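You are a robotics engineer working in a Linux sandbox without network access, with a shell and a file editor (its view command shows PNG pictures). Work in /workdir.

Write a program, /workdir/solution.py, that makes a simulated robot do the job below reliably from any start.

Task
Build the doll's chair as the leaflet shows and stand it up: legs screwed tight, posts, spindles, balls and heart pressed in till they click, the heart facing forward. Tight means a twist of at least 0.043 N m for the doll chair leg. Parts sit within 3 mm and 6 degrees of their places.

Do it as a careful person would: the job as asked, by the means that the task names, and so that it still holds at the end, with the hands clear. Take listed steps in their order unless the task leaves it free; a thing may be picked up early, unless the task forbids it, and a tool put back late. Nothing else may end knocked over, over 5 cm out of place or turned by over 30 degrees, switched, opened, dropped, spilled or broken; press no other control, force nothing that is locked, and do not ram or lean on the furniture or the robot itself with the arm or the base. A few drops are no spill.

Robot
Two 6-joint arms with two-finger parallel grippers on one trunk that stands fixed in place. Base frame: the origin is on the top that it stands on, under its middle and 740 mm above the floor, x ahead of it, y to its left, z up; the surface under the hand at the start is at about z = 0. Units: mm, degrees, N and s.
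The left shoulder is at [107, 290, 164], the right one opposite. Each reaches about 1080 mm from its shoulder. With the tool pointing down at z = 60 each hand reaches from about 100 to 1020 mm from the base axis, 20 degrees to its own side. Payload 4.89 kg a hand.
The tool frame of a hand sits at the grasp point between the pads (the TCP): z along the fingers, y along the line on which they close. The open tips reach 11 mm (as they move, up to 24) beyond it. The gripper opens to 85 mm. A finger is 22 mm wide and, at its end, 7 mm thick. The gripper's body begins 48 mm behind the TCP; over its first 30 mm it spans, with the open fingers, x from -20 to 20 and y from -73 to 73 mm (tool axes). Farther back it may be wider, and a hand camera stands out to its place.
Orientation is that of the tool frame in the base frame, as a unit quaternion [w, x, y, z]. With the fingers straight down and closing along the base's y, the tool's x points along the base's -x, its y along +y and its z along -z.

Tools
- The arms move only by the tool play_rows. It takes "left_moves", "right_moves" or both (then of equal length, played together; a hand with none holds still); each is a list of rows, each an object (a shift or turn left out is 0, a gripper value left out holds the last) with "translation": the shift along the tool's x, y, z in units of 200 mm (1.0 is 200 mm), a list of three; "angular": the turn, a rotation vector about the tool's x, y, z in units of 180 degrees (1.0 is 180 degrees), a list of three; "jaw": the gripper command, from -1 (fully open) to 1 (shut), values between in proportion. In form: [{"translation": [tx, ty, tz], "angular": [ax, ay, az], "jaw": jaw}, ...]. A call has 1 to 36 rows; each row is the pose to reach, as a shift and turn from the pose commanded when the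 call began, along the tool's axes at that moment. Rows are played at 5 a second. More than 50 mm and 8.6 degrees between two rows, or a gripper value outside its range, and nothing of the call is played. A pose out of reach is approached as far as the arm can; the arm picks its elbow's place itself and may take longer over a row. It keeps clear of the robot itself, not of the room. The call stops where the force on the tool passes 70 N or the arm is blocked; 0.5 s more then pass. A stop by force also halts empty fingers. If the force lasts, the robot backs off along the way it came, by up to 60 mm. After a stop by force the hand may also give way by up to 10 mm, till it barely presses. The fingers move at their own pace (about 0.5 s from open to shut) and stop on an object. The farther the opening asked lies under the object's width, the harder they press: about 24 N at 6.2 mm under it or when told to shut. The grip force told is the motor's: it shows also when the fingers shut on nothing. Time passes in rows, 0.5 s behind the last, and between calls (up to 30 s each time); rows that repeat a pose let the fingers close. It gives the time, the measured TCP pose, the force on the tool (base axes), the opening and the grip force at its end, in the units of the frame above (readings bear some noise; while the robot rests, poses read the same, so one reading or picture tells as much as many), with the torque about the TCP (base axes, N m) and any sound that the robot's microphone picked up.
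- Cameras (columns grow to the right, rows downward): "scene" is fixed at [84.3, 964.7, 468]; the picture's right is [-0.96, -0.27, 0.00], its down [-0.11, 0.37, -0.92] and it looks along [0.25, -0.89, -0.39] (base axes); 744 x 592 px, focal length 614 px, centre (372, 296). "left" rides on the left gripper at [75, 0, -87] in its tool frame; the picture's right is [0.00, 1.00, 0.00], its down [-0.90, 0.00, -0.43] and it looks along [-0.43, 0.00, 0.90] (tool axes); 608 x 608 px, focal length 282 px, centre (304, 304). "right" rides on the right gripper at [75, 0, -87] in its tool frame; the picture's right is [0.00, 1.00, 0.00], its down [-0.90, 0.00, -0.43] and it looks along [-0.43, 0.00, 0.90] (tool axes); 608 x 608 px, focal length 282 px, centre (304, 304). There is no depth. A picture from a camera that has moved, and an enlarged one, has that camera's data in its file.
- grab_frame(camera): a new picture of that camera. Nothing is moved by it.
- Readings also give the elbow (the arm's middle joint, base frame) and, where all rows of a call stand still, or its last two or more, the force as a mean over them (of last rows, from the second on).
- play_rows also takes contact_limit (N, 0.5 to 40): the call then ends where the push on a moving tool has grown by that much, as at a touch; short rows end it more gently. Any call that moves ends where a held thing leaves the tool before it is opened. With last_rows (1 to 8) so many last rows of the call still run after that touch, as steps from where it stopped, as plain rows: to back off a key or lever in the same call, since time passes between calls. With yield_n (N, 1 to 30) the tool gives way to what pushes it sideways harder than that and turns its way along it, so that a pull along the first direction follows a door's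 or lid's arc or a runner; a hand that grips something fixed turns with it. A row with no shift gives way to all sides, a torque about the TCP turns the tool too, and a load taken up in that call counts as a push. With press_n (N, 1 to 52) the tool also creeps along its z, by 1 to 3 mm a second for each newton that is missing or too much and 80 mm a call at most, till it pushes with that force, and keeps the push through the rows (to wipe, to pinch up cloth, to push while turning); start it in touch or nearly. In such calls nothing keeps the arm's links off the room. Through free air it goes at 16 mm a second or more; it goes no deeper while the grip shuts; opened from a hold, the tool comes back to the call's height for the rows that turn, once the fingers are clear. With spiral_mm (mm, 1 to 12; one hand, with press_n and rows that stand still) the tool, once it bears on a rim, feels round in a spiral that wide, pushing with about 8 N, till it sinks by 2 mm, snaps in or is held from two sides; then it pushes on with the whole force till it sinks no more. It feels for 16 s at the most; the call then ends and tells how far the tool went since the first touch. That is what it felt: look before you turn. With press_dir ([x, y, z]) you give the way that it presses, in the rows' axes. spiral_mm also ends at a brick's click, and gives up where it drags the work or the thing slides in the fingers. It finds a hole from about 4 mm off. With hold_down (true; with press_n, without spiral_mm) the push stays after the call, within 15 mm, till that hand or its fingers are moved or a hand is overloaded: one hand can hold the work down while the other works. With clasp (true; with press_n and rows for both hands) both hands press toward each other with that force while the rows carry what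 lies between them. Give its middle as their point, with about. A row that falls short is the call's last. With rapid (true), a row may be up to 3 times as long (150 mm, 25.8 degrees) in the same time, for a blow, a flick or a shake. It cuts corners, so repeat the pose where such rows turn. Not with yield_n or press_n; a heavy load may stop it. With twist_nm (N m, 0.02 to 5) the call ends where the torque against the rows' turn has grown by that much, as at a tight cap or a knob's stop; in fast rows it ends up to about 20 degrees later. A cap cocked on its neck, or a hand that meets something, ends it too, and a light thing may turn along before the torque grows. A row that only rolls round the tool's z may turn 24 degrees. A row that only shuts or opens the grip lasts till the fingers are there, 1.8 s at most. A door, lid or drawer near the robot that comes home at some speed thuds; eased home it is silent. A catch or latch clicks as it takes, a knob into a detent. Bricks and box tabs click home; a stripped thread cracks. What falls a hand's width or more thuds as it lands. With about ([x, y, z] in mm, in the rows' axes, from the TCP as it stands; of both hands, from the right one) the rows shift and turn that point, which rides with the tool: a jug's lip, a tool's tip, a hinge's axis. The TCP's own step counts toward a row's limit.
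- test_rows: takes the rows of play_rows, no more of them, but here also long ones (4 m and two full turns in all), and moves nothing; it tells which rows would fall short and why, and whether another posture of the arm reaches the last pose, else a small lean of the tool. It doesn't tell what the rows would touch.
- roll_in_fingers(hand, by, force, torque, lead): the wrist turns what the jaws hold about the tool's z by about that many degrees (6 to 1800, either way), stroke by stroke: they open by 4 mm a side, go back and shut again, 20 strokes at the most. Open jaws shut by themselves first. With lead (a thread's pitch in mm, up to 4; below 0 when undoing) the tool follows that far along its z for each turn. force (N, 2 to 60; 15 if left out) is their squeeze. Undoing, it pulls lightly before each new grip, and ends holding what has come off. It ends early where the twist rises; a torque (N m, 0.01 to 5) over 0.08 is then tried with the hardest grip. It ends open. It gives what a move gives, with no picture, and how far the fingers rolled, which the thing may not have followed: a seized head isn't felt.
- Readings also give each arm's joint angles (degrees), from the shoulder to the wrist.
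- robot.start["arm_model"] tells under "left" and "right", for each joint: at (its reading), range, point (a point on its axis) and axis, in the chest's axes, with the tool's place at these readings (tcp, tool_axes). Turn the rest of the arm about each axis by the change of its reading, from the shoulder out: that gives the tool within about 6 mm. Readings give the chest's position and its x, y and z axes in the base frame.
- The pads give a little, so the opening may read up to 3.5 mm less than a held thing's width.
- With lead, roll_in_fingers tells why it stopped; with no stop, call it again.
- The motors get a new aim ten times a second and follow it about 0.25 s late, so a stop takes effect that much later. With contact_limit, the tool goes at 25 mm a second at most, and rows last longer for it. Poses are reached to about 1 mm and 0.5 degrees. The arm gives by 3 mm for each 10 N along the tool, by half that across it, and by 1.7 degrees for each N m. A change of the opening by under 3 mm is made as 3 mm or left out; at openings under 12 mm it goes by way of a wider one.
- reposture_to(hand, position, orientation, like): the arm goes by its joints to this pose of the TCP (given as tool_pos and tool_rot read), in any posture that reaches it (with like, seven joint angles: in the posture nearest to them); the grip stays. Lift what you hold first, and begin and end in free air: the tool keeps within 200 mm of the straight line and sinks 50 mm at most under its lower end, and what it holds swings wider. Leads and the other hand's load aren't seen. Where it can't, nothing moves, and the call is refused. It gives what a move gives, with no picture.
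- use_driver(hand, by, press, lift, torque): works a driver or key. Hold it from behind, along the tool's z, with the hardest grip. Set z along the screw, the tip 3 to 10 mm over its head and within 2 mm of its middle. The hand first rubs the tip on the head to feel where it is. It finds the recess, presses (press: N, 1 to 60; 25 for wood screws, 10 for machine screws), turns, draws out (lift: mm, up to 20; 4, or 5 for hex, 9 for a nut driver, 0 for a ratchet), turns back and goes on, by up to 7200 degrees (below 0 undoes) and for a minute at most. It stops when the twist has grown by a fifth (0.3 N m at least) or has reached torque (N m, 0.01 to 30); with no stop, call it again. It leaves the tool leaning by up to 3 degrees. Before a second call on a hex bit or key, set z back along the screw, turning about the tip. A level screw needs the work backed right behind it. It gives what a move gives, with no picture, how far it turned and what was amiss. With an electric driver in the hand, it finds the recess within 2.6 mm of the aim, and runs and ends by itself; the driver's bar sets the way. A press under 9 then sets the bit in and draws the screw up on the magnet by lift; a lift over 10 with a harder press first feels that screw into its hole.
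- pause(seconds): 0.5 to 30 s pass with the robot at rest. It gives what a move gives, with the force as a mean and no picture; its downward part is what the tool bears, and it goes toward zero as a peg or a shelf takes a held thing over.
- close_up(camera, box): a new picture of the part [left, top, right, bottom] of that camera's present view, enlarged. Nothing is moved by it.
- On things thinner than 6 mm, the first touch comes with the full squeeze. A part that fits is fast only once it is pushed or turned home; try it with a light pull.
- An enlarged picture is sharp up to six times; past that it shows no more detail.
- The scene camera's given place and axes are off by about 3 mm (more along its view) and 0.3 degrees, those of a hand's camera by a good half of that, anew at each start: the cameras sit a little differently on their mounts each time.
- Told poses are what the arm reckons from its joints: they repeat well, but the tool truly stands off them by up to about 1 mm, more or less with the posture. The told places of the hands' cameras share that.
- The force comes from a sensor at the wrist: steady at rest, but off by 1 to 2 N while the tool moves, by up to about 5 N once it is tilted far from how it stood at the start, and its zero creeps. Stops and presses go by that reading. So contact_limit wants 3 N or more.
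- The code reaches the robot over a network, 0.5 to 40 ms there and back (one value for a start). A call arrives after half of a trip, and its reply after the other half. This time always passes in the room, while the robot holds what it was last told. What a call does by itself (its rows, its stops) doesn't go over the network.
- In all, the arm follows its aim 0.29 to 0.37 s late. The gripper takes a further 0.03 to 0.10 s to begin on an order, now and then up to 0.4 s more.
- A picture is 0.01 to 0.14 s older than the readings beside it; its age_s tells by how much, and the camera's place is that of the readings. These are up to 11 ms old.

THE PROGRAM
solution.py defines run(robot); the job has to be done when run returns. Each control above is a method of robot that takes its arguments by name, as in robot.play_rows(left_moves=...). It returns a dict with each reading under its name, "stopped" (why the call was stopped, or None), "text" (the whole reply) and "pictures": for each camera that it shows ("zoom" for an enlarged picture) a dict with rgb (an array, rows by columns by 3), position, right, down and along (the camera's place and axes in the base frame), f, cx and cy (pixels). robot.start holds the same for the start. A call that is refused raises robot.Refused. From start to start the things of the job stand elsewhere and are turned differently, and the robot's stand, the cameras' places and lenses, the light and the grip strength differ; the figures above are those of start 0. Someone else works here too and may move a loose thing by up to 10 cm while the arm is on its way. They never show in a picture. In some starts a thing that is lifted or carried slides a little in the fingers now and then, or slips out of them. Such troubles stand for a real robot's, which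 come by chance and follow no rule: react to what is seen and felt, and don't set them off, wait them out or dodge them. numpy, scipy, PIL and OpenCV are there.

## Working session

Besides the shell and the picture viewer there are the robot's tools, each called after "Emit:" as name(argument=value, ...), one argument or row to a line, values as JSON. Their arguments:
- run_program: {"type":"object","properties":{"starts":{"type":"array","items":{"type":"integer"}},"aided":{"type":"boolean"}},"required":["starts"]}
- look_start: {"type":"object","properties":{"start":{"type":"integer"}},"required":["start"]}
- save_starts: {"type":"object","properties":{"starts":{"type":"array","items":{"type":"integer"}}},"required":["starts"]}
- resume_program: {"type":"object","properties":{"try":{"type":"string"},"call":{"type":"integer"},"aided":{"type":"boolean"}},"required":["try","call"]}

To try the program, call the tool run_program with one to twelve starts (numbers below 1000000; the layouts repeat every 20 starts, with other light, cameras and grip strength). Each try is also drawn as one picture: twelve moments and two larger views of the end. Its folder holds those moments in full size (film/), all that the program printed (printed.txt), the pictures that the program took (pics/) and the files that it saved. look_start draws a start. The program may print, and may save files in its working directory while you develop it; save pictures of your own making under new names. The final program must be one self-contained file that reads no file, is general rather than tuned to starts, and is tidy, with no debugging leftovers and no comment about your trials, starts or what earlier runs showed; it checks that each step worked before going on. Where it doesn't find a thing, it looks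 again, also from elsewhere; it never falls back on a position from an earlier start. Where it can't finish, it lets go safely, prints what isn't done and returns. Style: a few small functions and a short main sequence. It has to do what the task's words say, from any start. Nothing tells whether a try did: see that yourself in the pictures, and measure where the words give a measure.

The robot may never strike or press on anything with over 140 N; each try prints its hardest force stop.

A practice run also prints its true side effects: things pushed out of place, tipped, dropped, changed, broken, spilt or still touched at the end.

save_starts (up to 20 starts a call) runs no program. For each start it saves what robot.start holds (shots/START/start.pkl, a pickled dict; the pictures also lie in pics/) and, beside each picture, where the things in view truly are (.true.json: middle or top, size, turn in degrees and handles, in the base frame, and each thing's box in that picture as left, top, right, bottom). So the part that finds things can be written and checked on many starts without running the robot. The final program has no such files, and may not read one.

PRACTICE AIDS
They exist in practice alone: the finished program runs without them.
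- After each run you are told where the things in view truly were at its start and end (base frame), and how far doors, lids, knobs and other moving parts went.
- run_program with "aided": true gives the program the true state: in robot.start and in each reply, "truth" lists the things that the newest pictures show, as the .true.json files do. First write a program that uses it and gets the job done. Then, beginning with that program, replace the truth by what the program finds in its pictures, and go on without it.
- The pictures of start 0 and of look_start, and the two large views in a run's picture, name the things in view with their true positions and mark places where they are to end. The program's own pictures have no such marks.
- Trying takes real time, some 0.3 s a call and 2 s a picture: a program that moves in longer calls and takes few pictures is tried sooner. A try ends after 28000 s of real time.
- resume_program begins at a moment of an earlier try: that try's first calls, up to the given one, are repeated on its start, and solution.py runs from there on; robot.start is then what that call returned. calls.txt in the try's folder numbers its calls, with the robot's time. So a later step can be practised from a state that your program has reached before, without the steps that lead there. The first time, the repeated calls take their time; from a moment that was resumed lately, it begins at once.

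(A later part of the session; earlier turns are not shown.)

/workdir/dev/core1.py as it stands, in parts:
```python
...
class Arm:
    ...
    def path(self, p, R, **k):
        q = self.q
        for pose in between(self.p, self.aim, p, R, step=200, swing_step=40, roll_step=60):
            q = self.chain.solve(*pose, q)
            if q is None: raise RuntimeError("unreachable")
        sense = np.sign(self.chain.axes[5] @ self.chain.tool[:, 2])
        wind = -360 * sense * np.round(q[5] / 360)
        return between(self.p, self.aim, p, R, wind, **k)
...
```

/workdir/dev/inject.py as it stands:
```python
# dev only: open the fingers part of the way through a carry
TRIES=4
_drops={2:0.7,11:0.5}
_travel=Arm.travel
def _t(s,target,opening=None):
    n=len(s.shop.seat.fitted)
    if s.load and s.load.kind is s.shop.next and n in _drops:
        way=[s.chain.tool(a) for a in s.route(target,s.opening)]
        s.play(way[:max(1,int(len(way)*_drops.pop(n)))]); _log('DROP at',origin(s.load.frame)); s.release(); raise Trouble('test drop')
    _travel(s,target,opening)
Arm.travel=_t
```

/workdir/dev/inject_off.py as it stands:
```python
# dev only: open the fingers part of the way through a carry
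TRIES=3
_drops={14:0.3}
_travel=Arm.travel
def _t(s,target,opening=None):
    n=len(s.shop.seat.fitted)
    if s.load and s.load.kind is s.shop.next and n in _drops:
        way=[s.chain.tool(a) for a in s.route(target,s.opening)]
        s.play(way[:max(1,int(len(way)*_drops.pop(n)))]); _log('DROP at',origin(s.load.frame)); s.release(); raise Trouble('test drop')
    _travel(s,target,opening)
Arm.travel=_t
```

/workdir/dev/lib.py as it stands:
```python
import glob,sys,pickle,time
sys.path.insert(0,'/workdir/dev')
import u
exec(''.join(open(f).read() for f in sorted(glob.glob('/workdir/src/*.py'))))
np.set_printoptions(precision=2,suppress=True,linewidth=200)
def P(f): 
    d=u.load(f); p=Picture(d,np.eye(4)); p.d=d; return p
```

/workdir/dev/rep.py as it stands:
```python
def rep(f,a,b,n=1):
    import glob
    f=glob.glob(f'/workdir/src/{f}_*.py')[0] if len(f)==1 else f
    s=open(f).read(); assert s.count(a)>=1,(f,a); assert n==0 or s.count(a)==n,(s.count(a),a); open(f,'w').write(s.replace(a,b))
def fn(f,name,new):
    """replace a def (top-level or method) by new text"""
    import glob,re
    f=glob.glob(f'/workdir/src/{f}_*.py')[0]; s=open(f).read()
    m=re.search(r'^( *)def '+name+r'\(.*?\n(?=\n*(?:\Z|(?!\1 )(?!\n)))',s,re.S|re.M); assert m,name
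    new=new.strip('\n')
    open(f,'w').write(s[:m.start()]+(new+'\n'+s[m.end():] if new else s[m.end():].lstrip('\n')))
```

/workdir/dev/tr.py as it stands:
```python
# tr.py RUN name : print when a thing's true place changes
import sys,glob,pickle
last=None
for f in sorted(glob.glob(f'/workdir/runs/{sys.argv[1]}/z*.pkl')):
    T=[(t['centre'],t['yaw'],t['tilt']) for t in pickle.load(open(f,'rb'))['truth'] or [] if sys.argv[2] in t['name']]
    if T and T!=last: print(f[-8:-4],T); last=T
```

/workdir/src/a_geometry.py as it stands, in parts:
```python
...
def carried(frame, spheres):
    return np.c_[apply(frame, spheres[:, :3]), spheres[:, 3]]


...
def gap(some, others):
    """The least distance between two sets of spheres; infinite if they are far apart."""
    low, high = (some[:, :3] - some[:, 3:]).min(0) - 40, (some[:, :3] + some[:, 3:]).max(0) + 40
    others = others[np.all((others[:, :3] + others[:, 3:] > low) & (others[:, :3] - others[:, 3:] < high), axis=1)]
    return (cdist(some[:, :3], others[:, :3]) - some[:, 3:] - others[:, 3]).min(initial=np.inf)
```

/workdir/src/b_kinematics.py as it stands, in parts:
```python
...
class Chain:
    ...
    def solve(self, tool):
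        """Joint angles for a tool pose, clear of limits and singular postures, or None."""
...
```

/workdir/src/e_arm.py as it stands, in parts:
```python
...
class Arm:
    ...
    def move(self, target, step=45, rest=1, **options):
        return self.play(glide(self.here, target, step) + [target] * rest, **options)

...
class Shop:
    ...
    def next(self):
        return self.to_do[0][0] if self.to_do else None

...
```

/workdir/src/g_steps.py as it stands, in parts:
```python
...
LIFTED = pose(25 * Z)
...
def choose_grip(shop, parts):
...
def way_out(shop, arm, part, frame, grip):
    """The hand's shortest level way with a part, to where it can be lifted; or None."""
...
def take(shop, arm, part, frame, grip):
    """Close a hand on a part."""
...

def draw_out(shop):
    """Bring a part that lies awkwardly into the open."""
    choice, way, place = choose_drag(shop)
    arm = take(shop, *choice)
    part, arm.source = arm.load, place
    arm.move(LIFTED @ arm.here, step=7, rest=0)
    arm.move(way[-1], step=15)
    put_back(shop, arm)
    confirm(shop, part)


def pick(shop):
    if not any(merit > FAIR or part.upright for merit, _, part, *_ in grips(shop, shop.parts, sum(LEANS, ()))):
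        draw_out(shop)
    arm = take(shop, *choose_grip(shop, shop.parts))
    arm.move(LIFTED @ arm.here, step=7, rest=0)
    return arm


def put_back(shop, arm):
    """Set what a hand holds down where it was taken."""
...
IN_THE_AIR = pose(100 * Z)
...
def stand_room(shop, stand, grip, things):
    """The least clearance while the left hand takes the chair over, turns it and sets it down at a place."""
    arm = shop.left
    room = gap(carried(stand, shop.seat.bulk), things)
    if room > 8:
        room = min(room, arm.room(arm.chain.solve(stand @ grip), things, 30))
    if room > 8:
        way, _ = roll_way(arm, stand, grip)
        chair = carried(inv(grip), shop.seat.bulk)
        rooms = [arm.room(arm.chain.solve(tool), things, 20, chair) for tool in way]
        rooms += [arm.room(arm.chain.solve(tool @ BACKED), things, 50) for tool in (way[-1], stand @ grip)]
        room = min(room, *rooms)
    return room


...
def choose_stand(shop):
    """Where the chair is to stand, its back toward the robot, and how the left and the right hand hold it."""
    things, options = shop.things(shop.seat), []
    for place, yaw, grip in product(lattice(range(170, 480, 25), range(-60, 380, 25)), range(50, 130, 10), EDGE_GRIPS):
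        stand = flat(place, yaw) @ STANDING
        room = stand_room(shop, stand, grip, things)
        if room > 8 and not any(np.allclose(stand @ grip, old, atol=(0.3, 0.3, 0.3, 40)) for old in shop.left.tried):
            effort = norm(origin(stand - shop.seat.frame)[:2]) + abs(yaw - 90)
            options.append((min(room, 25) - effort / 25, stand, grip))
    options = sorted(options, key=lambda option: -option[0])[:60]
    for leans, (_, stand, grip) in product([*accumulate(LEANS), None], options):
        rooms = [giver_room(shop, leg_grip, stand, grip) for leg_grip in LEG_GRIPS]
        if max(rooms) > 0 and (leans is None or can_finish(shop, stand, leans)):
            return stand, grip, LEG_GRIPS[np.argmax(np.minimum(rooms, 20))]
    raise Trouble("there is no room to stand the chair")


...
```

```bash
cd /workdir; dev/sh 046_start77
```

```text
[10|329] DROP at [324.3 180.5 132.3]
[11|329] ['release', '_t'] ['heard: thud']
[11|330] !! Trouble: test drop.
[44|403] profile 0.32
[44|403] profile 0.57
[45|403] profile 0.51
[45|403] profile 0.26
[45|403] lying leg [325.1 184.1 10.5] [0.16, 0.99, -0.0] err=[-0.1 -0.6 1.5] tilt=88
[45|403] survey 101s 381 seat [362 67]; leg [197 259]; leg [220 295]; spin [ 396 -164]; spin [ 383 -195]; spin [ 364 -154]; spin [ 345 -113]; spin [ 418 -153]; post [ 399
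[108|525] D3 [108|525] grip 0s left leg [325.1 184.1 10.5] lean 48
[119|552] sight load l leg s=0.37 d=[-0.1 1.3 -0. ] at [313.8 107. 153.3] err=[ 0.8 0.1 -0.7] tilt=178
[125|563] sight load l leg s=0.53 d=[-1.2 -0.7 0. ] at [312. 110.9 27.7] err=[-0.3 0.2 -0.3] tilt=178
[133|576] sight take l leg s=0.48 d=[3.2 0.1 0. ] at [309.9 121.6 8. ] err=[-2.1 -0.4 -4. ] tilt=180
[177|659] D4 [217|755] survey 157s 341 seat [359 67]; leg [195 259]; spin [ 396 -164]; spin [ 345 -113]; spin [ 364 -154]; spin [ 383 -195]; post [ 399 -112]; spin [ 418 -153]; post [
[217|755] stand 14s [295. 15. 109.] 80 1.0
[237|826] D4 [264|878] D5 [290|920] D6 [314|962] D7 [338|1003] D8 [361|1043] D9 [385|1085] D10 [408|1127] D11 [415|1141] DROP at [167.9 36.4 265.2]
[416|1141] ['release', '_t'] ['heard: thud']
[416|1142] !! Trouble: test drop.
[443|1201] sight confirm l top rail NONE s=0.22 d=[8.8 1.8 0. ] at [251. -9.3 0. ] err=[ 84. -57.3 6. ] dyaw=81.0 tilt=90
[445|1204] sight confirm l top rail NONE s=0.21 d=[-4.2 -3. 0. ] at [290.8 69.9 0. ] err=[123.8 21.9 6. ] dyaw=86.6 tilt=90
[447|1207] sight confirm l top rail NONE s=0.18 d=[ 2.5 -4.1 0. ] at [174.5 25.8 0. ] err=[ 7.5 -22.2 6. ] dyaw=-10.1 tilt=90
[449|1212] sight confirm l top rail NONE s=0.30 d=[9.2 3.2 0. ] at [529.7 -36.6 0. ] err=[362.7 -84.6 6. ] dyaw=4.6 tilt=90
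[452|1222] sight confirm r top rail NONE s=0.17 d=[-8.9 3.4 0. ] at [237.6 60.3 0. ] err=[70.6 12.3 6. ] dyaw=85.1 tilt=90
[454|1225] sight confirm r top rail NONE s=0.21 d=[-3.8 -3.7 -0. ] at [218.7 -33.5 -0. ] err=[ 51.7 -81.5 6. ] dyaw=83.5 tilt=90
[456|1234] sight confirm r top rail NONE s=0.23 d=[-5.9 2.3 0. ] at [275.3 -31.5 118. ] err=[108.3 -79.5 124. ] dyaw=82.5 tilt=90
[458|1237] sight confirm r top rail NONE s=0.21 d=[ 8.3 -11.8 0. ] at [289.1 63.8 118. ] err=[122.1 15.8 124. ] dyaw=83.4 tilt=90
[460|1253] sight confirm r top rail NONE s=0.21 d=[ 7.2 1.4 -0. ] at [252.7 -9.3 -0. ] err=[ 85.7 -57.3 6. ] dyaw=80.9 tilt=90
[462|1256] sight confirm r top rail NONE s=0.24 d=[ 6.8 -2.8 0. ] at [280.1 72.4 0. ] err=[113.1 24.4 6. ] dyaw=83.8 tilt=90
[464|1259] sight confirm r top rail NONE s=0.19 d=[-11.4 0.7 0. ] at [167.5 12.9 0. ] err=[ 0.5 -35.1 6. ] dyaw=-0.4 tilt=90
[466|1263] sight confirm r top rail NONE s=0.30 d=[9.1 2.1 0. ] at [530.7 -36.8 0. ] err=[363.7 -84.8 6. ] dyaw=4.5 tilt=90
[468|1268] sight confirm r top rail NONE s=0.17 d=[-8.1 1.3 0. ] at [237.4 62.4 0. ] err=[70.4 14.4 6. ] dyaw=82.0 tilt=90
[505|1354] sight confirm r top rail NONE s=0.21 d=[5.2 2.1 0. ] at [160.7 43.4 0. ] err=[-6.3 -4.6 6. ] dyaw=0.2 tilt=90
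[507|1358] sight confirm r top rail NONE s=0.22 d=[ 9. -2.5 0. ] at [282.1 70.9 0. ] err=[115.1 22.9 6. ] dyaw=85.9 tilt=90
[509|1361] sight confirm r top rail NONE s=0.20 d=[-10.5 2.9 0. ] at [273.2 -15.7 0. ] err=[106.2 -63.7 6. ] dyaw=83.0 tilt=90
[511|1364] sight confirm r top rail NONE s=0.29 d=[9. 2. 0.] at [530.8 -36.9 0. ] err=[363.8 -84.9 6. ] dyaw=4.5 tilt=90
[513|1369] sight confirm r top rail NONE s=0.23 d=[-4.3 -5.7 -0. ] at [225.8 24.2 -0. ] err=[ 58.8 -23.8 6. ] dyaw=81.5 tilt=90
[515|1372] sight confirm r top rail NONE s=0.20 d=[-10.7 6.4 0. ] at [297.1 24. 0. ] err=[130.1 -24. 6. ] dyaw=-83.4 tilt=90
[517|1376] sight confirm r top rail NONE s=0.19 d=[ 8.9 0.5 -0. ] at [574. -67.1 0. ] err=[ 407. -115.1 6. ] dyaw=4.5 tilt=90
[519|1398] sight confirm r top rail NONE s=0.21 d=[-4.3 -1.2 0. ] at [274.5 -29.6 118. ] err=[107.5 -77.6 124. ] dyaw=83.4 tilt=90
[521|1401] sight confirm r top rail NONE s=0.21 d=[ 5.7 -0.6 0. ] at [292.7 72.6 118. ] err=[125.7 24.6 124. ] dyaw=-88.6 tilt=90
[523|1433] sight confirm r top rail NONE s=0.26 d=[ 4.1 2. -0. ] at [160.7 42.4 -0. ] err=[-6.3 -5.6 6. ] dyaw=-0.4 tilt=90
[525|1437] sight confirm r top rail NONE s=0.20 d=[ 9.4 1.5 -0. ] at [280.5 67.2 -0. ] err=[113.5 19.2 6. ] dyaw=85.6 tilt=90
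[527|1440] sight confirm r top rail NONE s=0.18 d=[4.5 5.8 0. ] at [258.1 -14.3 0. ] err=[ 91.1 -62.3 6. ] dyaw=82.0 tilt=90
[529|1443] sight confirm r top rail NONE s=0.32 d=[8.5 1.4 0. ] at [531.4 -37.4 0. ] err=[364.4 -85.4 6. ] dyaw=4.6 tilt=90
[531|1448] sight confirm r top rail NONE s=0.20 d=[-2.5 -2.4 0. ] at [223.1 21.6 0. ] err=[ 56.1 -26.4 6. ] dyaw=81.3 tilt=90
[569|1544] sight confirm l top rail NONE s=0.19 d=[-2.3 1.8 0. ] at [287.7 67.7 0. ] err=[120.7 19.7 6. ] dyaw=86.6 tilt=90
[571|1548] sight confirm l top rail NONE s=0.27 d=[4.9 2.7 0. ] at [160.2 43.3 0. ] err=[-6.8 -4.7 6. ] dyaw=-0.2 tilt=90
[573|1551] sight confirm l top rail NONE s=0.18 d=[ 7.5 7. -0. ] at [262.6 6. -0. ] err=[ 95.6 -42. 6. ] dyaw=83.5 tilt=90
[575|1555] sight confirm l top rail NONE s=0.25 d=[-6.6 2.6 0. ] at [526.8 -80.4 0. ] err=[ 359.8 -128.4 6. ] dyaw=4.6 tilt=90
[578|1565] sight confirm r top rail NONE s=0.21 d=[-5.5 1.8 -0. ] at [226.7 24.6 -0. ] err=[ 59.7 -23.4 6. ] dyaw=81.3 tilt=90
[580|1568] sight confirm r top rail NONE s=0.23 d=[ 1.9 6.1 -0. ] at [216.7 -29.5 0. ] err=[ 49.7 -77.5 6. ] dyaw=80.8 tilt=90
[582|1588] sight confirm r top rail NONE s=0.25 d=[ 6.5 -3.1 0. ] at [292.5 75.2 118. ] err=[125.5 27.2 124. ] dyaw=86.9 tilt=90
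[584|1591] sight confirm r top rail NONE s=0.31 d=[ 5.7 -0.5 0. ] at [250.8 -43.3 118. ] err=[ 83.8 -91.3 124. ] dyaw=83.6 tilt=90
[586|1622] sight confirm r top rail NONE s=0.22 d=[ 8.9 -5.5 -0. ] at [278.7 77.5 -0. ] err=[111.7 29.5 6. ] dyaw=85.2 tilt=90
[588|1625] sight confirm r top rail NONE s=0.23 d=[3.5 2.4 0. ] at [160.1 41.8 0. ] err=[-6.9 -6.2 6. ] dyaw=-0.4 tilt=90
[590|1628] sight confirm r top rail NONE s=0.19 d=[ 4.5 -1.3 -0. ] at [268.2 12.7 -0. ] err=[101.2 -35.3 6. ] dyaw=83.0 tilt=90
[592|1632] sight confirm r top rail NONE s=0.26 d=[-7.3 2.2 0. ] at [527.1 -81.1 0. ] err=[ 360.1 -129.1 6. ] dyaw=4.6 tilt=90
[594|1636] sight confirm r top rail NONE s=0.22 d=[-4.9 0.3 0. ] at [226.6 26.1 0. ] err=[ 59.6 -21.9 6. ] dyaw=79.8 tilt=90
[605|1667] !! Trouble: no top rail is to be seen.
[632|1728] sight confirm l top rail NONE s=0.21 d=[9.9 0.2 0. ] at [250.4 -7.4 0. ] err=[ 83.4 -55.4 6. ] dyaw=81.1 tilt=90
[634|1731] sight confirm l top rail NONE s=0.23 d=[ 9.5 -4. 0. ] at [285.8 72.2 0. ] err=[118.8 24.2 6. ] dyaw=85.8 tilt=90
[636|1735] sight confirm l top rail NONE s=0.31 d=[7. 2.6 0. ] at [530.1 -36.8 0. ] err=[363.1 -84.8 6. ] dyaw=4.7 tilt=90
[638|1739] sight confirm l top rail NONE s=0.22 d=[-11.5 -7.8 0. ] at [229.3 -37.7 0. ] err=[ 62.3 -85.7 6. ] dyaw=82.2 tilt=90
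[640|1742] sight confirm l top rail NONE s=0.26 d=[10. -8. -0.] at [184.1 41.9 -0. ] err=[17.1 -6.1 6. ] dyaw=-0.4 tilt=90
[642|1745] sight confirm l top rail NONE s=0.14 d=[-11.6 5.9 0. ] at [243.8 55.4 0. ] err=[76.8 7.4 6. ] dyaw=84.3 tilt=90
[644|1748] sight confirm l top rail NONE s=0.18 d=[-7.2 9.2 0. ] at [298.5 24.9 0. ] err=[131.5 -23.1 6. ] dyaw=-78.8 tilt=90
[646|1756] sight confirm l top rail NONE s=0.16 d=[ 1.3 -5.2 0. ] at [298.5 54.1 118. ] err=[131.5 6.1 124. ] dyaw=85.9 tilt=90
[648|1759] sight confirm l top rail NONE s=0.21 d=[-4.8 -0.7 0. ] at [275.3 -27.9 118. ] err=[108.3 -75.9 124. ] dyaw=84.8 tilt=90
[650|1781] sight confirm l top rail NONE s=0.19 d=[-9.5 5.2 0. ] at [267.7 -17.7 0. ] err=[100.7 -65.7 6. ] dyaw=80.2 tilt=90
[652|1784] sight confirm l top rail NONE s=0.19 d=[8.6 1.5 0. ] at [285.3 66.6 0. ] err=[118.3 18.6 6. ] dyaw=86.6 tilt=90
[654|1788] sight confirm l top rail NONE s=0.30 d=[7.4 2.5 0. ] at [530.1 -36.4 0. ] err=[363.1 -84.4 6. ] dyaw=4.6 tilt=90
[656|1792] sight confirm l top rail NONE s=0.23 d=[-7.3 -6.9 0. ] at [224.9 -37.4 0. ] err=[ 57.9 -85.4 6. ] dyaw=80.6 tilt=90
[658|1795] sight confirm l top rail NONE s=0.29 d=[ 6.9 3.5 -0. ] at [172.2 41.5 -0. ] err=[ 5.2 -6.5 6. ] dyaw=-0.2 tilt=90
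[696|1887] sight confirm r top rail NONE s=0.18 d=[ 9. 1.4 -0. ] at [281. 67.1 -0. ] err=[114. 19.1 6. ] dyaw=86.3 tilt=90
[698|1890] sight confirm r top rail NONE s=0.18 d=[ 3. 5.9 -0. ] at [259.4 -14.8 -0. ] err=[ 92.4 -62.8 6. ] dyaw=82.1 tilt=90
[700|1893] sight confirm r top rail NONE s=0.16 d=[ 5.3 -4.2 0. ] at [175. 30.6 0. ] err=[ 8. -17.4 6. ] dyaw=-9.4 tilt=90
[702|1898] sight confirm r top rail NONE s=0.25 d=[-8.9 1.2 0. ] at [528. -82.7 0. ] err=[ 361. -130.7 6. ] dyaw=4.5 tilt=90
[704|1902] sight confirm r top rail NONE s=0.21 d=[ 0.5 -1.1 0. ] at [217.8 -34.8 0. ] err=[ 50.8 -82.8 6. ] dyaw=82.8 tilt=90
[706|1905] sight confirm r top rail NONE s=0.20 d=[-8.8 4.5 -0. ] at [298.8 21.6 -0. ] err=[131.8 -26.4 6. ] dyaw=-82.6 tilt=90
[708|1926] sight confirm r top rail NONE s=0.21 d=[-7.7 -2.4 0. ] at [278.3 -29.6 118. ] err=[111.3 -77.6 124. ] dyaw=84.4 tilt=90
[710|1930] sight confirm r top rail NONE s=0.23 d=[ 6. -10.5 0. ] at [295. 82.1 118. ] err=[128. 34.1 124. ] dyaw=87.4 tilt=90
[712|1962] sight confirm r top rail NONE s=0.19 d=[ 8. 0.1 -0. ] at [282.3 68.1 -0. ] err=[115.3 20.1 6. ] dyaw=85.3 tilt=90
[714|1965] sight confirm r top rail NONE s=0.18 d=[ 3.9 7.1 -0. ] at [258.3 -15.8 -0. ] err=[ 91.3 -63.8 6. ] dyaw=80.8 tilt=90
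[716|1968] sight confirm r top rail NONE s=0.18 d=[ 6.6 -3.7 0. ] at [174.7 32. 0. ] err=[ 7.7 -16. 6. ] dyaw=-9.8 tilt=90
[718|1972] sight confirm r top rail NONE s=0.28 d=[-9.2 1.5 0. ] at [527.7 -83. 0. ] err=[ 360.7 -131. 6. ] dyaw=4.5 tilt=90
[756|2068] sight confirm l top rail NONE s=0.19 d=[10.3 0.5 0. ] at [279.9 68.4 0. ] err=[112.9 20.4 6. ] dyaw=87.2 tilt=90
[758|2071] sight confirm l top rail NONE s=0.19 d=[-7.6 6.4 -0. ] at [269.5 -18.2 -0. ] err=[102.5 -66.2 6. ] dyaw=82.3 tilt=90
[760|2074] sight confirm l top rail NONE s=0.28 d=[-6.3 1.3 0. ] at [171.7 42. 0. ] err=[ 4.7 -6. 6. ] dyaw=-0.1 tilt=90
[762|2079] sight confirm l top rail NONE s=0.26 d=[3.3 3.1 0. ] at [527.2 -70.5 0. ] err=[ 360.2 -118.5 6. ] dyaw=4.7 tilt=90
[765|2089] sight confirm r top rail NONE s=0.23 d=[-1.9 2.4 0. ] at [225.2 23.1 0. ] err=[ 58.2 -24.9 6. ] dyaw=83.0 tilt=90
[767|2092] sight confirm r top rail NONE s=0.23 d=[-8.5 -1.9 0. ] at [220.7 -34.5 0. ] err=[ 53.7 -82.5 6. ] dyaw=86.4 tilt=90
[769|2108] sight confirm r top rail NONE s=0.22 d=[-3.4 2.4 0. ] at [272.7 -32.9 118. ] err=[105.7 -80.9 124. ] dyaw=80.9 tilt=90
[771|2111] sight confirm r top rail NONE s=0.24 d=[ 6.9 -2.6 0. ] at [292.2 74.7 118. ] err=[125.2 26.7 124. ] dyaw=86.5 tilt=90
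[773|2143] sight confirm r top rail NONE s=0.21 d=[ 7.5 -9.3 -0. ] at [285.4 77. -0. ] err=[118.4 29. 6. ] dyaw=83.7 tilt=90
[775|2146] sight confirm r top rail NONE s=0.21 d=[ 2.4 -1.4 -0. ] at [262.1 -8. -0. ] err=[ 95.1 -56. 6. ] dyaw=80.7 tilt=90
[777|2149] sight confirm r top rail NONE s=0.28 d=[ -7.8 -11. 0. ] at [183.7 38.5 0. ] err=[16.7 -9.5 6. ] dyaw=-0.2 tilt=90
[779|2154] sight confirm r top rail NONE s=0.25 d=[-6. 2.3 0. ] at [527.2 -79.8 0. ] err=[ 360.2 -127.8 6. ] dyaw=4.6 tilt=90
[781|2158] sight confirm r top rail NONE s=0.21 d=[-1.7 -0.9 0. ] at [225.9 26.4 0. ] err=[ 58.9 -21.6 6. ] dyaw=80.3 tilt=90
[790|2177] !! Trouble: no top rail is to be seen.
[817|2239] sight confirm l top rail NONE s=0.22 d=[5.5 0.5 0. ] at [254.6 -9. 0. ] err=[ 87.6 -57. 6. ] dyaw=80.9 tilt=90
[819|2242] sight confirm l top rail NONE s=0.22 d=[10.3 -4.5 0. ] at [285.1 72.8 0. ] err=[118.1 24.8 6. ] dyaw=86.8 tilt=90
[821|2245] sight confirm l top rail NONE s=0.12 d=[12.9 -3.5 -0. ] at [302.6 0.9 -0. ] err=[135.6 -47.1 6. ] dyaw=83.6 tilt=90
[823|2248] sight confirm l top rail NONE s=0.27 d=[ 2.8 -7.2 0. ] at [179.6 39.7 0. ] err=[12.6 -8.3 6. ] dyaw=6.8 tilt=90
[825|2252] sight confirm l top rail NONE s=0.32 d=[10.9 3.3 0. ] at [529.7 -36.8 0. ] err=[362.7 -84.8 6. ] dyaw=4.7 tilt=90
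[827|2256] sight confirm l top rail NONE s=0.22 d=[-5.1 -9. -0. ] at [215.4 -32.8 -0. ] err=[ 48.4 -80.8 6. ] dyaw=85.8 tilt=90
[829|2259] sight confirm l top rail NONE s=0.19 d=[-7.8 3.1 0. ] at [236.6 60.8 0. ] err=[69.6 12.8 6. ] dyaw=84.8 tilt=90
[831|2269] sight confirm l top rail NONE s=0.24 d=[7.1 1.2 0. ] at [263.3 -26.8 118. ] err=[ 96.3 -74.8 124. ] dyaw=82.5 tilt=90
[833|2272] sight confirm l top rail NONE s=0.16 d=[10.1 5.4 0. ] at [287.4 45.6 118. ] err=[120.4 -2.4 124. ] dyaw=81.9 tilt=90
[835|2295] sight confirm l top rail NONE s=0.23 d=[8.2 2.1 0. ] at [251.6 -9.8 0. ] err=[ 84.6 -57.8 6. ] dyaw=81.1 tilt=90
[837|2298] sight confirm l top rail NONE s=0.22 d=[ 5.4 -1.8 0. ] at [289.2 69.1 0. ] err=[122.2 21.1 6. ] dyaw=84.7 tilt=90
[839|2301] sight confirm l top rail NONE s=0.13 d=[10.3 -1.7 0. ] at [304.6 -1.5 0. ] err=[137.6 -49.5 6. ] dyaw=83.5 tilt=90
[841|2305] sight confirm l top rail NONE s=0.26 d=[ 2.9 -6.6 0. ] at [179. 39.8 0. ] err=[12. -8.2 6. ] dyaw=7.3 tilt=90
[843|2309] sight confirm l top rail NONE s=0.32 d=[10.9 3.2 0. ] at [529.8 -36.9 0. ] err=[362.8 -84.9 6. ] dyaw=4.7 tilt=90
[882|2406] sight confirm l top rail NONE s=0.19 d=[-8.2 -8.1 0. ] at [296.1 5.5 0. ] err=[129.1 -42.5 6. ] dyaw=81.4 tilt=90
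[884|2409] sight confirm l top rail NONE s=0.23 d=[ 5.1 -10.3 0. ] at [286. 77.3 0. ] err=[119. 29.3 6. ] dyaw=85.7 tilt=90
[886|2412] sight confirm l top rail NONE s=0.28 d=[-6.5 -7.3 0. ] at [180.2 40.4 0. ] err=[13.2 -7.6 6. ] dyaw=6.5 tilt=90
[888|2416] sight confirm l top rail NONE s=0.31 d=[10.9 3.3 0. ] at [529.7 -36.9 0. ] err=[362.7 -84.9 6. ] dyaw=4.8 tilt=90
[890|2421] sight confirm l top rail NONE s=0.21 d=[-10. 1.2 -0. ] at [239.1 -4.3 -0. ] err=[ 72.1 -52.3 6. ] dyaw=80.5 tilt=90
[892|2424] sight confirm l top rail NONE s=0.29 d=[-2.3 -2.5 -0. ] at [259. -48.4 -0. ] err=[ 92. -96.4 6. ] dyaw=83.8 tilt=90
[894|2429] sight confirm l top rail NONE s=0.19 d=[ 9.4 1.6 -0. ] at [572.9 -70.5 0. ] err=[ 405.9 -118.5 6. ] dyaw=4.8 tilt=90
[896|2446] sight confirm l top rail NONE s=0.23 d=[4.4 7.7 0. ] at [263.6 -35.3 118. ] err=[ 96.6 -83.3 124. ] dyaw=75.2 tilt=90
[898|2449] sight confirm l top rail NONE s=0.31 d=[ 5.8 -9.4 0. ] at [294.9 81.2 118. ] err=[127.9 33.2 124. ] dyaw=83.7 tilt=90
[900|2481] sight confirm l top rail NONE s=0.18 d=[-3.3 10.4 0. ] at [286.3 -10.9 0. ] err=[119.3 -58.9 6. ] dyaw=86.3 tilt=90
[902|2484] sight confirm l top rail NONE s=0.19 d=[10.9 11.8 -0. ] at [274.3 57.7 -0. ] err=[107.3 9.7 6. ] dyaw=84.1 tilt=90
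[904|2487] sight confirm l top rail NONE s=0.26 d=[ -6.3 -10.7 0. ] at [183.5 40.1 0. ] err=[16.5 -7.9 6. ] dyaw=-0.0 tilt=90
[906|2492] sight confirm l top rail NONE s=0.30 d=[10.4 2.4 0. ] at [530.6 -37.4 0. ] err=[363.6 -85.4 6. ] dyaw=4.7 tilt=90
[908|2496] sight confirm l top rail NONE s=0.16 d=[-6.2 -4.3 -0. ] at [237.2 2.2 -0. ] err=[ 70.2 -45.8 6. ] dyaw=82.8 tilt=90
[947|2599] sight confirm l top rail NONE s=0.18 d=[ 4.1 -0.9 0. ] at [286.2 67.8 0. ] err=[119.2 19.8 6. ] dyaw=87.1 tilt=90
[949|2602] sight confirm l top rail NONE s=0.27 d=[-5.2 1.2 0. ] at [172. 43. 0.] err=[ 5. -5. 6.] dyaw=-0.2 tilt=90
[951|2605] sight confirm l top rail NONE s=0.17 d=[ 7.8 6.7 -0. ] at [262.4 6.4 -0. ] err=[ 95.4 -41.6 6. ] dyaw=84.4 tilt=90
[953|2609] sight confirm l top rail NONE s=0.30 d=[11.1 2.7 0. ] at [530.3 -36.7 0. ] err=[363.3 -84.7 6. ] dyaw=4.7 tilt=90
[955|2613] sight confirm l top rail NONE s=0.22 d=[-3.3 0.4 -0. ] at [277. -43.5 -0. ] err=[110. -91.5 6. ] dyaw=81.2 tilt=90
[957|2616] sight confirm l top rail NONE s=0.17 d=[-6.7 0.5 0. ] at [226.3 -26.4 0. ] err=[ 59.3 -74.4 6. ] dyaw=78.7 tilt=90
[959|2619] sight confirm l top rail NONE s=0.11 d=[ -9.5 -16.8 -0. ] at [345.6 60.7 -0. ] err=[178.6 12.7 6. ] dyaw=-88.4 tilt=90
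[961|2638] sight confirm l top rail NONE s=0.22 d=[-4.8 -2.3 0. ] at [275.5 -28.6 118. ] err=[108.5 -76.6 124. ] dyaw=84.2 tilt=90
[963|2641] sight confirm l top rail NONE s=0.34 d=[ 6.8 -13.3 0. ] at [294.9 85.2 118. ] err=[127.9 37.2 124. ] dyaw=83.9 tilt=90
[965|2673] sight confirm l top rail NONE s=0.19 d=[ 2.8 -0.7 0. ] at [287.5 67.3 0. ] err=[120.5 19.3 6. ] dyaw=87.0 tilt=90
[967|2676] sight confirm l top rail NONE s=0.24 d=[ -3.4 -11.1 -0. ] at [184.4 42.8 -0. ] err=[17.4 -5.2 6. ] dyaw=-0.3 tilt=90
[969|2680] sight confirm l top rail NONE s=0.19 d=[ 9.1 7.6 -0. ] at [260.9 6. -0. ] err=[ 93.9 -42. 6. ] dyaw=83.5 tilt=90
[971|2683] sight confirm l top rail NONE s=0.30 d=[11.3 2.6 0. ] at [530.4 -36.5 0. ] err=[363.4 -84.5 6. ] dyaw=4.6 tilt=90
[973|2688] sight confirm l top rail NONE s=0.23 d=[-3.5 1.3 0. ] at [276.9 -44.3 0. ] err=[109.9 -92.3 6. ] dyaw=80.7 tilt=90
[983|2713] !! Trouble: no top rail is to be seen.
[983|2713] !! Stopped: 4 tries in a row failed. Not done: top rail, ball, ball, heart.
```

```bash
cd /workdir; sed -i 's/confirm \. \[a-z\]\* /confirm . [a-z ]* /' dev/sh; sed -i 's/; echo$/ | head -${3:-40}; echo/' dev/sh; python3 dev/tr.py 046_start77 seat | head -20; mv dev/inject.py dev/inject_off.py; dev/mk
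```

```text
0005 [([361.0, 66.0, 9.0], 91.0, 180)]
0111 [([359.0, 67.0, 9.0], 88.0, 180)]
0133 [([358.0, 66.0, 9.0], 89.0, 180)]
0180 [([359.0, 67.0, 9.0], 88.0, 180)]
0240 [([294.0, 13.0, 109.0], 80.0, 0)]
0266 [([292.0, 12.0, 109.0], 78.0, 0)]
0340 [([293.0, 12.0, 109.0], 78.0, 0)]
0410 [([293.0, 13.0, 109.0], 78.0, 0)]
0418 [([275.0, 20.0, 109.0], 75.0, 0)]
1723 solution.py
```

```bash
cd /workdir; dev/mv 046_start77 409 417; dev/mv 046_start77 251 264
```

```text
[409|1131.1] r travel<_t p=[167.0,39.4,87.6] q6=34.3 F=[0.4,0.6,-0.7] T=[-0.08,0.05,0.01] w=30.3 g=0.1 
[411|1132.6] r take<pick p=[168.8,38.5,81.4] q6=34.1 F=[0.4,0.5,-0.5] T=[-0.07,0.06,0.0] w=30.3 g=0.0 
[412|1135.8] r ease<take {6} p=[167.8,38.2,26.9] q6=34.2 F=[-0.2,0.0,-1.2] T=[0.02,-0.03,0.0] w=30.3 g=0.1 
[413|1137.0] r grasp<take p=[167.8,38.2,27.0] q6=34.7 F=[0.1,0.3,-0.8] T=[-0.02,0.0,0.01] w=16.0 g=35.1 
[414|1138.5] r pick<begin p=[167.5,38.4,52.2] q6=34.7 F=[0.4,0.3,-1.7] T=[-0.03,0.06,0.0] w=16.0 g=34.8 held err=[0.7 0.4 0.2] dyaw=-0.7 tilt=0
[415|1140.6] r _t<carry p=[167.7,36.4,292.2] q6=34.1 F=[0.2,0.3,-2.3] T=[-0.04,0.03,-0.01] w=16.0 g=34.8 held err=[2.9 1.4 1.2] dyaw=-0.2 tilt=1
[416|1141.7] r release<_t p=[167.7,36.4,292.2] q6=34.1 F=[0.3,0.2,-1.5] T=[-0.01,0.05,-0.01] w=26.5 g=0.1 heard: thud 
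[417|1145.2] r travel<_t p=[280.7,-160.2,428.8] q6=25.9 F=[0.1,1.0,-1.4] T=[-0.14,0.02,0.0] w=26.5 g=0.1 
[251|861.4] r ease<line_up {6} p=[268.6,80.9,246.6] q6=-28.1 F=[-0.1,0.1,-0.8] T=[0.0,0.0,-0.01] w=11.9 g=34.8 held err=[-0.1 -0.3 -0. ] dyaw=0.0 tilt=0
[254|864.0] r ease<feel_in {6} p=[250.2,83.6,238.9] q6=-26.3 F=[0.3,0.0,-0.9] T=[0.01,0.04,0.0] w=11.9 g=34.8 held err=[ 0.7 -0.5 0.3] dyaw=0.0 tilt=0
[255|865.2] r settle<feel_in p=[250.2,83.6,238.9] q6=-26.3 F=[0.3,-0.1,-0.8] T=[0.03,0.04,0.0] w=11.9 g=34.8 held err=[ 0.7 -0.5 0.3] dyaw=0.0 tilt=0
[256|866.5] r settle<feel_in p=[250.0,81.8,238.8] q6=-26.4 F=[0.1,0.4,-0.7] T=[-0.06,0.02,0.0] w=11.9 g=34.9 held err=[ 0.5 -1.3 0.2] dyaw=0.0 tilt=0
[257|867.7] r settle<feel_in p=[250.0,81.8,238.8] q6=-26.4 F=[-0.1,0.2,-1.0] T=[-0.02,0.0,-0.01] w=11.9 g=35.1 held err=[ 0.5 -1.3 0.2] dyaw=0.0 tilt=0
[258|868.9] r settle<feel_in p=[250.2,83.1,239.4] q6=-26.3 F=[-0.1,0.2,-0.6] T=[-0.03,-0.01,0.0] w=11.9 g=34.7 held err=[ 0.7 -1. -0.2] dyaw=0.0 tilt=0
[259|871.1] r touch<feel_in {3} p=[250.1,83.3,227.9] q6=-26.3 F=[-0.5,-0.5,0.8] T=[0.07,-0.08,0.0] w=11.9 g=34.7 STOP held err=[ 0.6 -0.8 0.3] dyaw=0.0 tilt=0
[260|872.6] r press<press_home {12} p=[250.2,84.1,226.4] q6=-26.4 F=[-2.1,-0.2,11.2] T=[0.09,0.14,-0.01] w=11.9 g=35.2 held err=[ 0.6 -0.7 -0.2] dyaw=0.0 tilt=1
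[261|874.0] r press<press_home {17} p=[250.1,84.5,225.6] q6=-26.3 F=[-2.0,0.4,16.9] T=[0.03,0.1,-0.02] w=11.9 g=35.0 heard: snap held err=[ 0.7 -0.2 0. ] dyaw=0.0 tilt=1
[262|875.5] r press<fit {1} p=[250.4,83.6,226.3] q6=-26.4 F=[0.3,1.0,1.7] T=[0.1,-0.08,0.02] w=11.9 g=34.6 held err=[ 0.1 -0.2 -0.3] dyaw=0.0 tilt=0
[263|876.5] r release<let_go p=[250.6,83.7,225.3] q6=-26.4 F=[0.1,0.0,-0.8] T=[0.01,0.02,0.0] w=21.8 g=0.0 
[264|877.7] r let_go<fit p=[250.0,82.6,280.7] q6=-26.4 F=[-0.4,-0.1,-1.0] T=[0.02,-0.06,-0.01] w=21.8 g=0.1 
```

```bash
cd /workdir; python3 - <<'E'
import sys; sys.path.insert(0,'dev')
from rep import *
rep('g','''    things, options = shop.things(shop.seat), []
''','''    above = [carried(IN_THE_AIR @ part.frame, part.bulk) for part in shop.parts if part.kind.grip]
    things, options = shop.things(shop.seat), []
''')
rep('g','''        room = stand_room(shop, stand, grip, things)
''','''        room = gap(carried(stand, shop.seat.bulk), np.vstack([things, *above]))
        room = min(room, stand_room(shop, stand, grip, things)) if room > 8 else 0
''')
rep('g','''    room = gap(carried(stand, shop.seat.bulk), things)
    if room > 8:
        room = min(room, arm.room(arm.chain.solve(stand @ grip), things, 30))
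''','''    room = arm.room(arm.chain.solve(stand @ grip), things, 30)
''')
rep('g','''    arm = take(shop, *choose_grip(shop, shop.parts))
    arm.move(LIFTED @ arm.here, step=7, rest=0)
    return arm
''','''    choice = choose_grip(shop, shop.parts)
    return lift(take(shop, *choice), not shop.next.long and way_out(shop, *choice))
''')
rep('g','''    arm.move(LIFTED @ arm.here, step=7, rest=0)
    arm.move(way[-1], step=15)
    put_back(shop, arm)
''','''    put_back(shop, lift(arm, way))
''')
rep('g','''def draw_out(shop):''','''def lift(arm, way):
    arm.move(LIFTED @ arm.here, step=7, rest=0)
    if way:
        arm.move(way[-1], step=15)
    return arm


def draw_out(shop):''')
E
cd dev; cat t5.py | head -50
```

```text
# offline planning check on true layouts
from lib import *
import json
KN={'seat':SEAT,'leg':LEG,'post':POST,'spindle':SPINDLE,'rail':RAIL,'finial':BALL,'heart':HEART}
class Fake:
    def __init__(s,st): s.start=st
    def grab_frame(s,camera): return s.start
def world(i):
    st=pickle.load(open(f'/workdir/shots/{i}/start.pkl','rb')); shop=Shop(Fake(st)); T={}
    for f in glob.glob(f'/workdir/shots/{i}/pics/*.true.json'):
        for t in json.load(open(f))['things']: T[t['name'],tuple(t['centre'])]=t
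    for t in T.values():
        k=KN.get(t['name'].split()[-1])
        if k is SEAT: shop.seat.frame=flat(at(t['centre'],0),t['yaw'])@UPTURNED; shop.parts.append(shop.seat)
        elif k: shop.parts.append(Part(k,flat(at(t['centre'],t['foot_top_z'][0]),t['yaw'])))
    L=np.array([origin(p.frame) for p in shop.parts if p.kind is LEG]); shop.parts.append(Part(HOLDERS[0],flat(at(L.mean(0),0),heading(L[1]-L[0]))))
    Q=np.array([origin(p.frame) for p in shop.parts if p.kind is POST]); shop.parts.append(Part(HOLDERS[1],flat(at(Q.mean(0),0),heading(Q[1]-Q[0]))@pose(-25*Y)))
    for t in T.values():
        if t['name']=='chair leaflet': shop.clutter=carried(flat(at(t['centre'],0),t['yaw']),spheres(np.array([(x,y,(y+96)*265/193) for x in span(210,21) for y in span(96,12)]),5))
    shop.clutter=UNSEEN
    for n in('left','right'): st[n+'_joint angles']=np.insert(PARKED+(n=='left'),2,0)
    return shop
if __name__=='__main__':
  for i in map(int,sys.argv[1:]):
    shop=world(i); t0=time.time(); out=[]
    for n,(kind,socket) in enumerate(PLAN):
        try:
            if n==4:
                stand,grip,lg=choose_stand(shop); out.append(f'| {origin(shop.seat.frame)[:2]}->{origin(stand)[:2]} {heading(stand[:,0]):.0f} room{stand_room(shop,stand,grip,shop.things(shop.seat)):.0f}|')
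                shop.seat.frame=stand
            if not any(p.kind is kind for p in shop.parts): out.append('?')
            else:
                arm,part,_,g=choose_grip(shop,shop.parts); shop.parts.remove(part); out.append(f"{kind.name[0]}{arm.name[0].upper()}"+('' if g[2,2]<-.999 else f"{np.degrees(np.arccos(-g[2,2])):.0f}"))
        except Trouble as e: out.append(f'!!{e} {[origin(p.frame)[:2].tolist() for p in shop.parts if p.kind is kind]}')
        shop.seat.fitted.append((kind,socket))
    print(i,f'{time.time()-t0:.0f}s',*out,flush=True)
```

```bash
cd /workdir; ls; ls dev src; wc -l src/*
```

```text
__pycache__
dev
pics
runs
shots
solution.py
src
start0
dev:
__pycache__
addearlier.py
aid1.py
core1.py
e.py
fallback_041.py
footer.py
inject_off.py
k1.py
layouts.png
layouts.py
lg
lib.py
lib0.py
m.jpg
m2.jpg
mk
mont.py
mv
o1.txt
o2.txt
rep.py
sh
src_026
src_held
sv.py
t1.py
t10.py
t11.py
t12.py
t13.py
t14.py
t15.py
t16.py
t17.py
t18.py
t19.py
t2.py
t20.py
t21.py
t22.py
t23.py
t24.py
t25.py
t26.py
t27.py
t28.py
t29.py
t3.py
t30.py
t31.py
t32.py
t4.py
t5.py
t6.py
t7.py
t8.py
t9.py
tr.py
u.py

src:
a_geometry.py
b_kinematics.py
c_kit.py
d_vision.py
e_arm.py
f_find.py
g_steps.py
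h_main.py
  100 src/a_geometry.py
   67 src/b_kinematics.py
  147 src/c_kit.py
  241 src/d_vision.py
  293 src/e_arm.py
  272 src/f_find.py
  444 src/g_steps.py
   60 src/h_main.py
 1624 total
```

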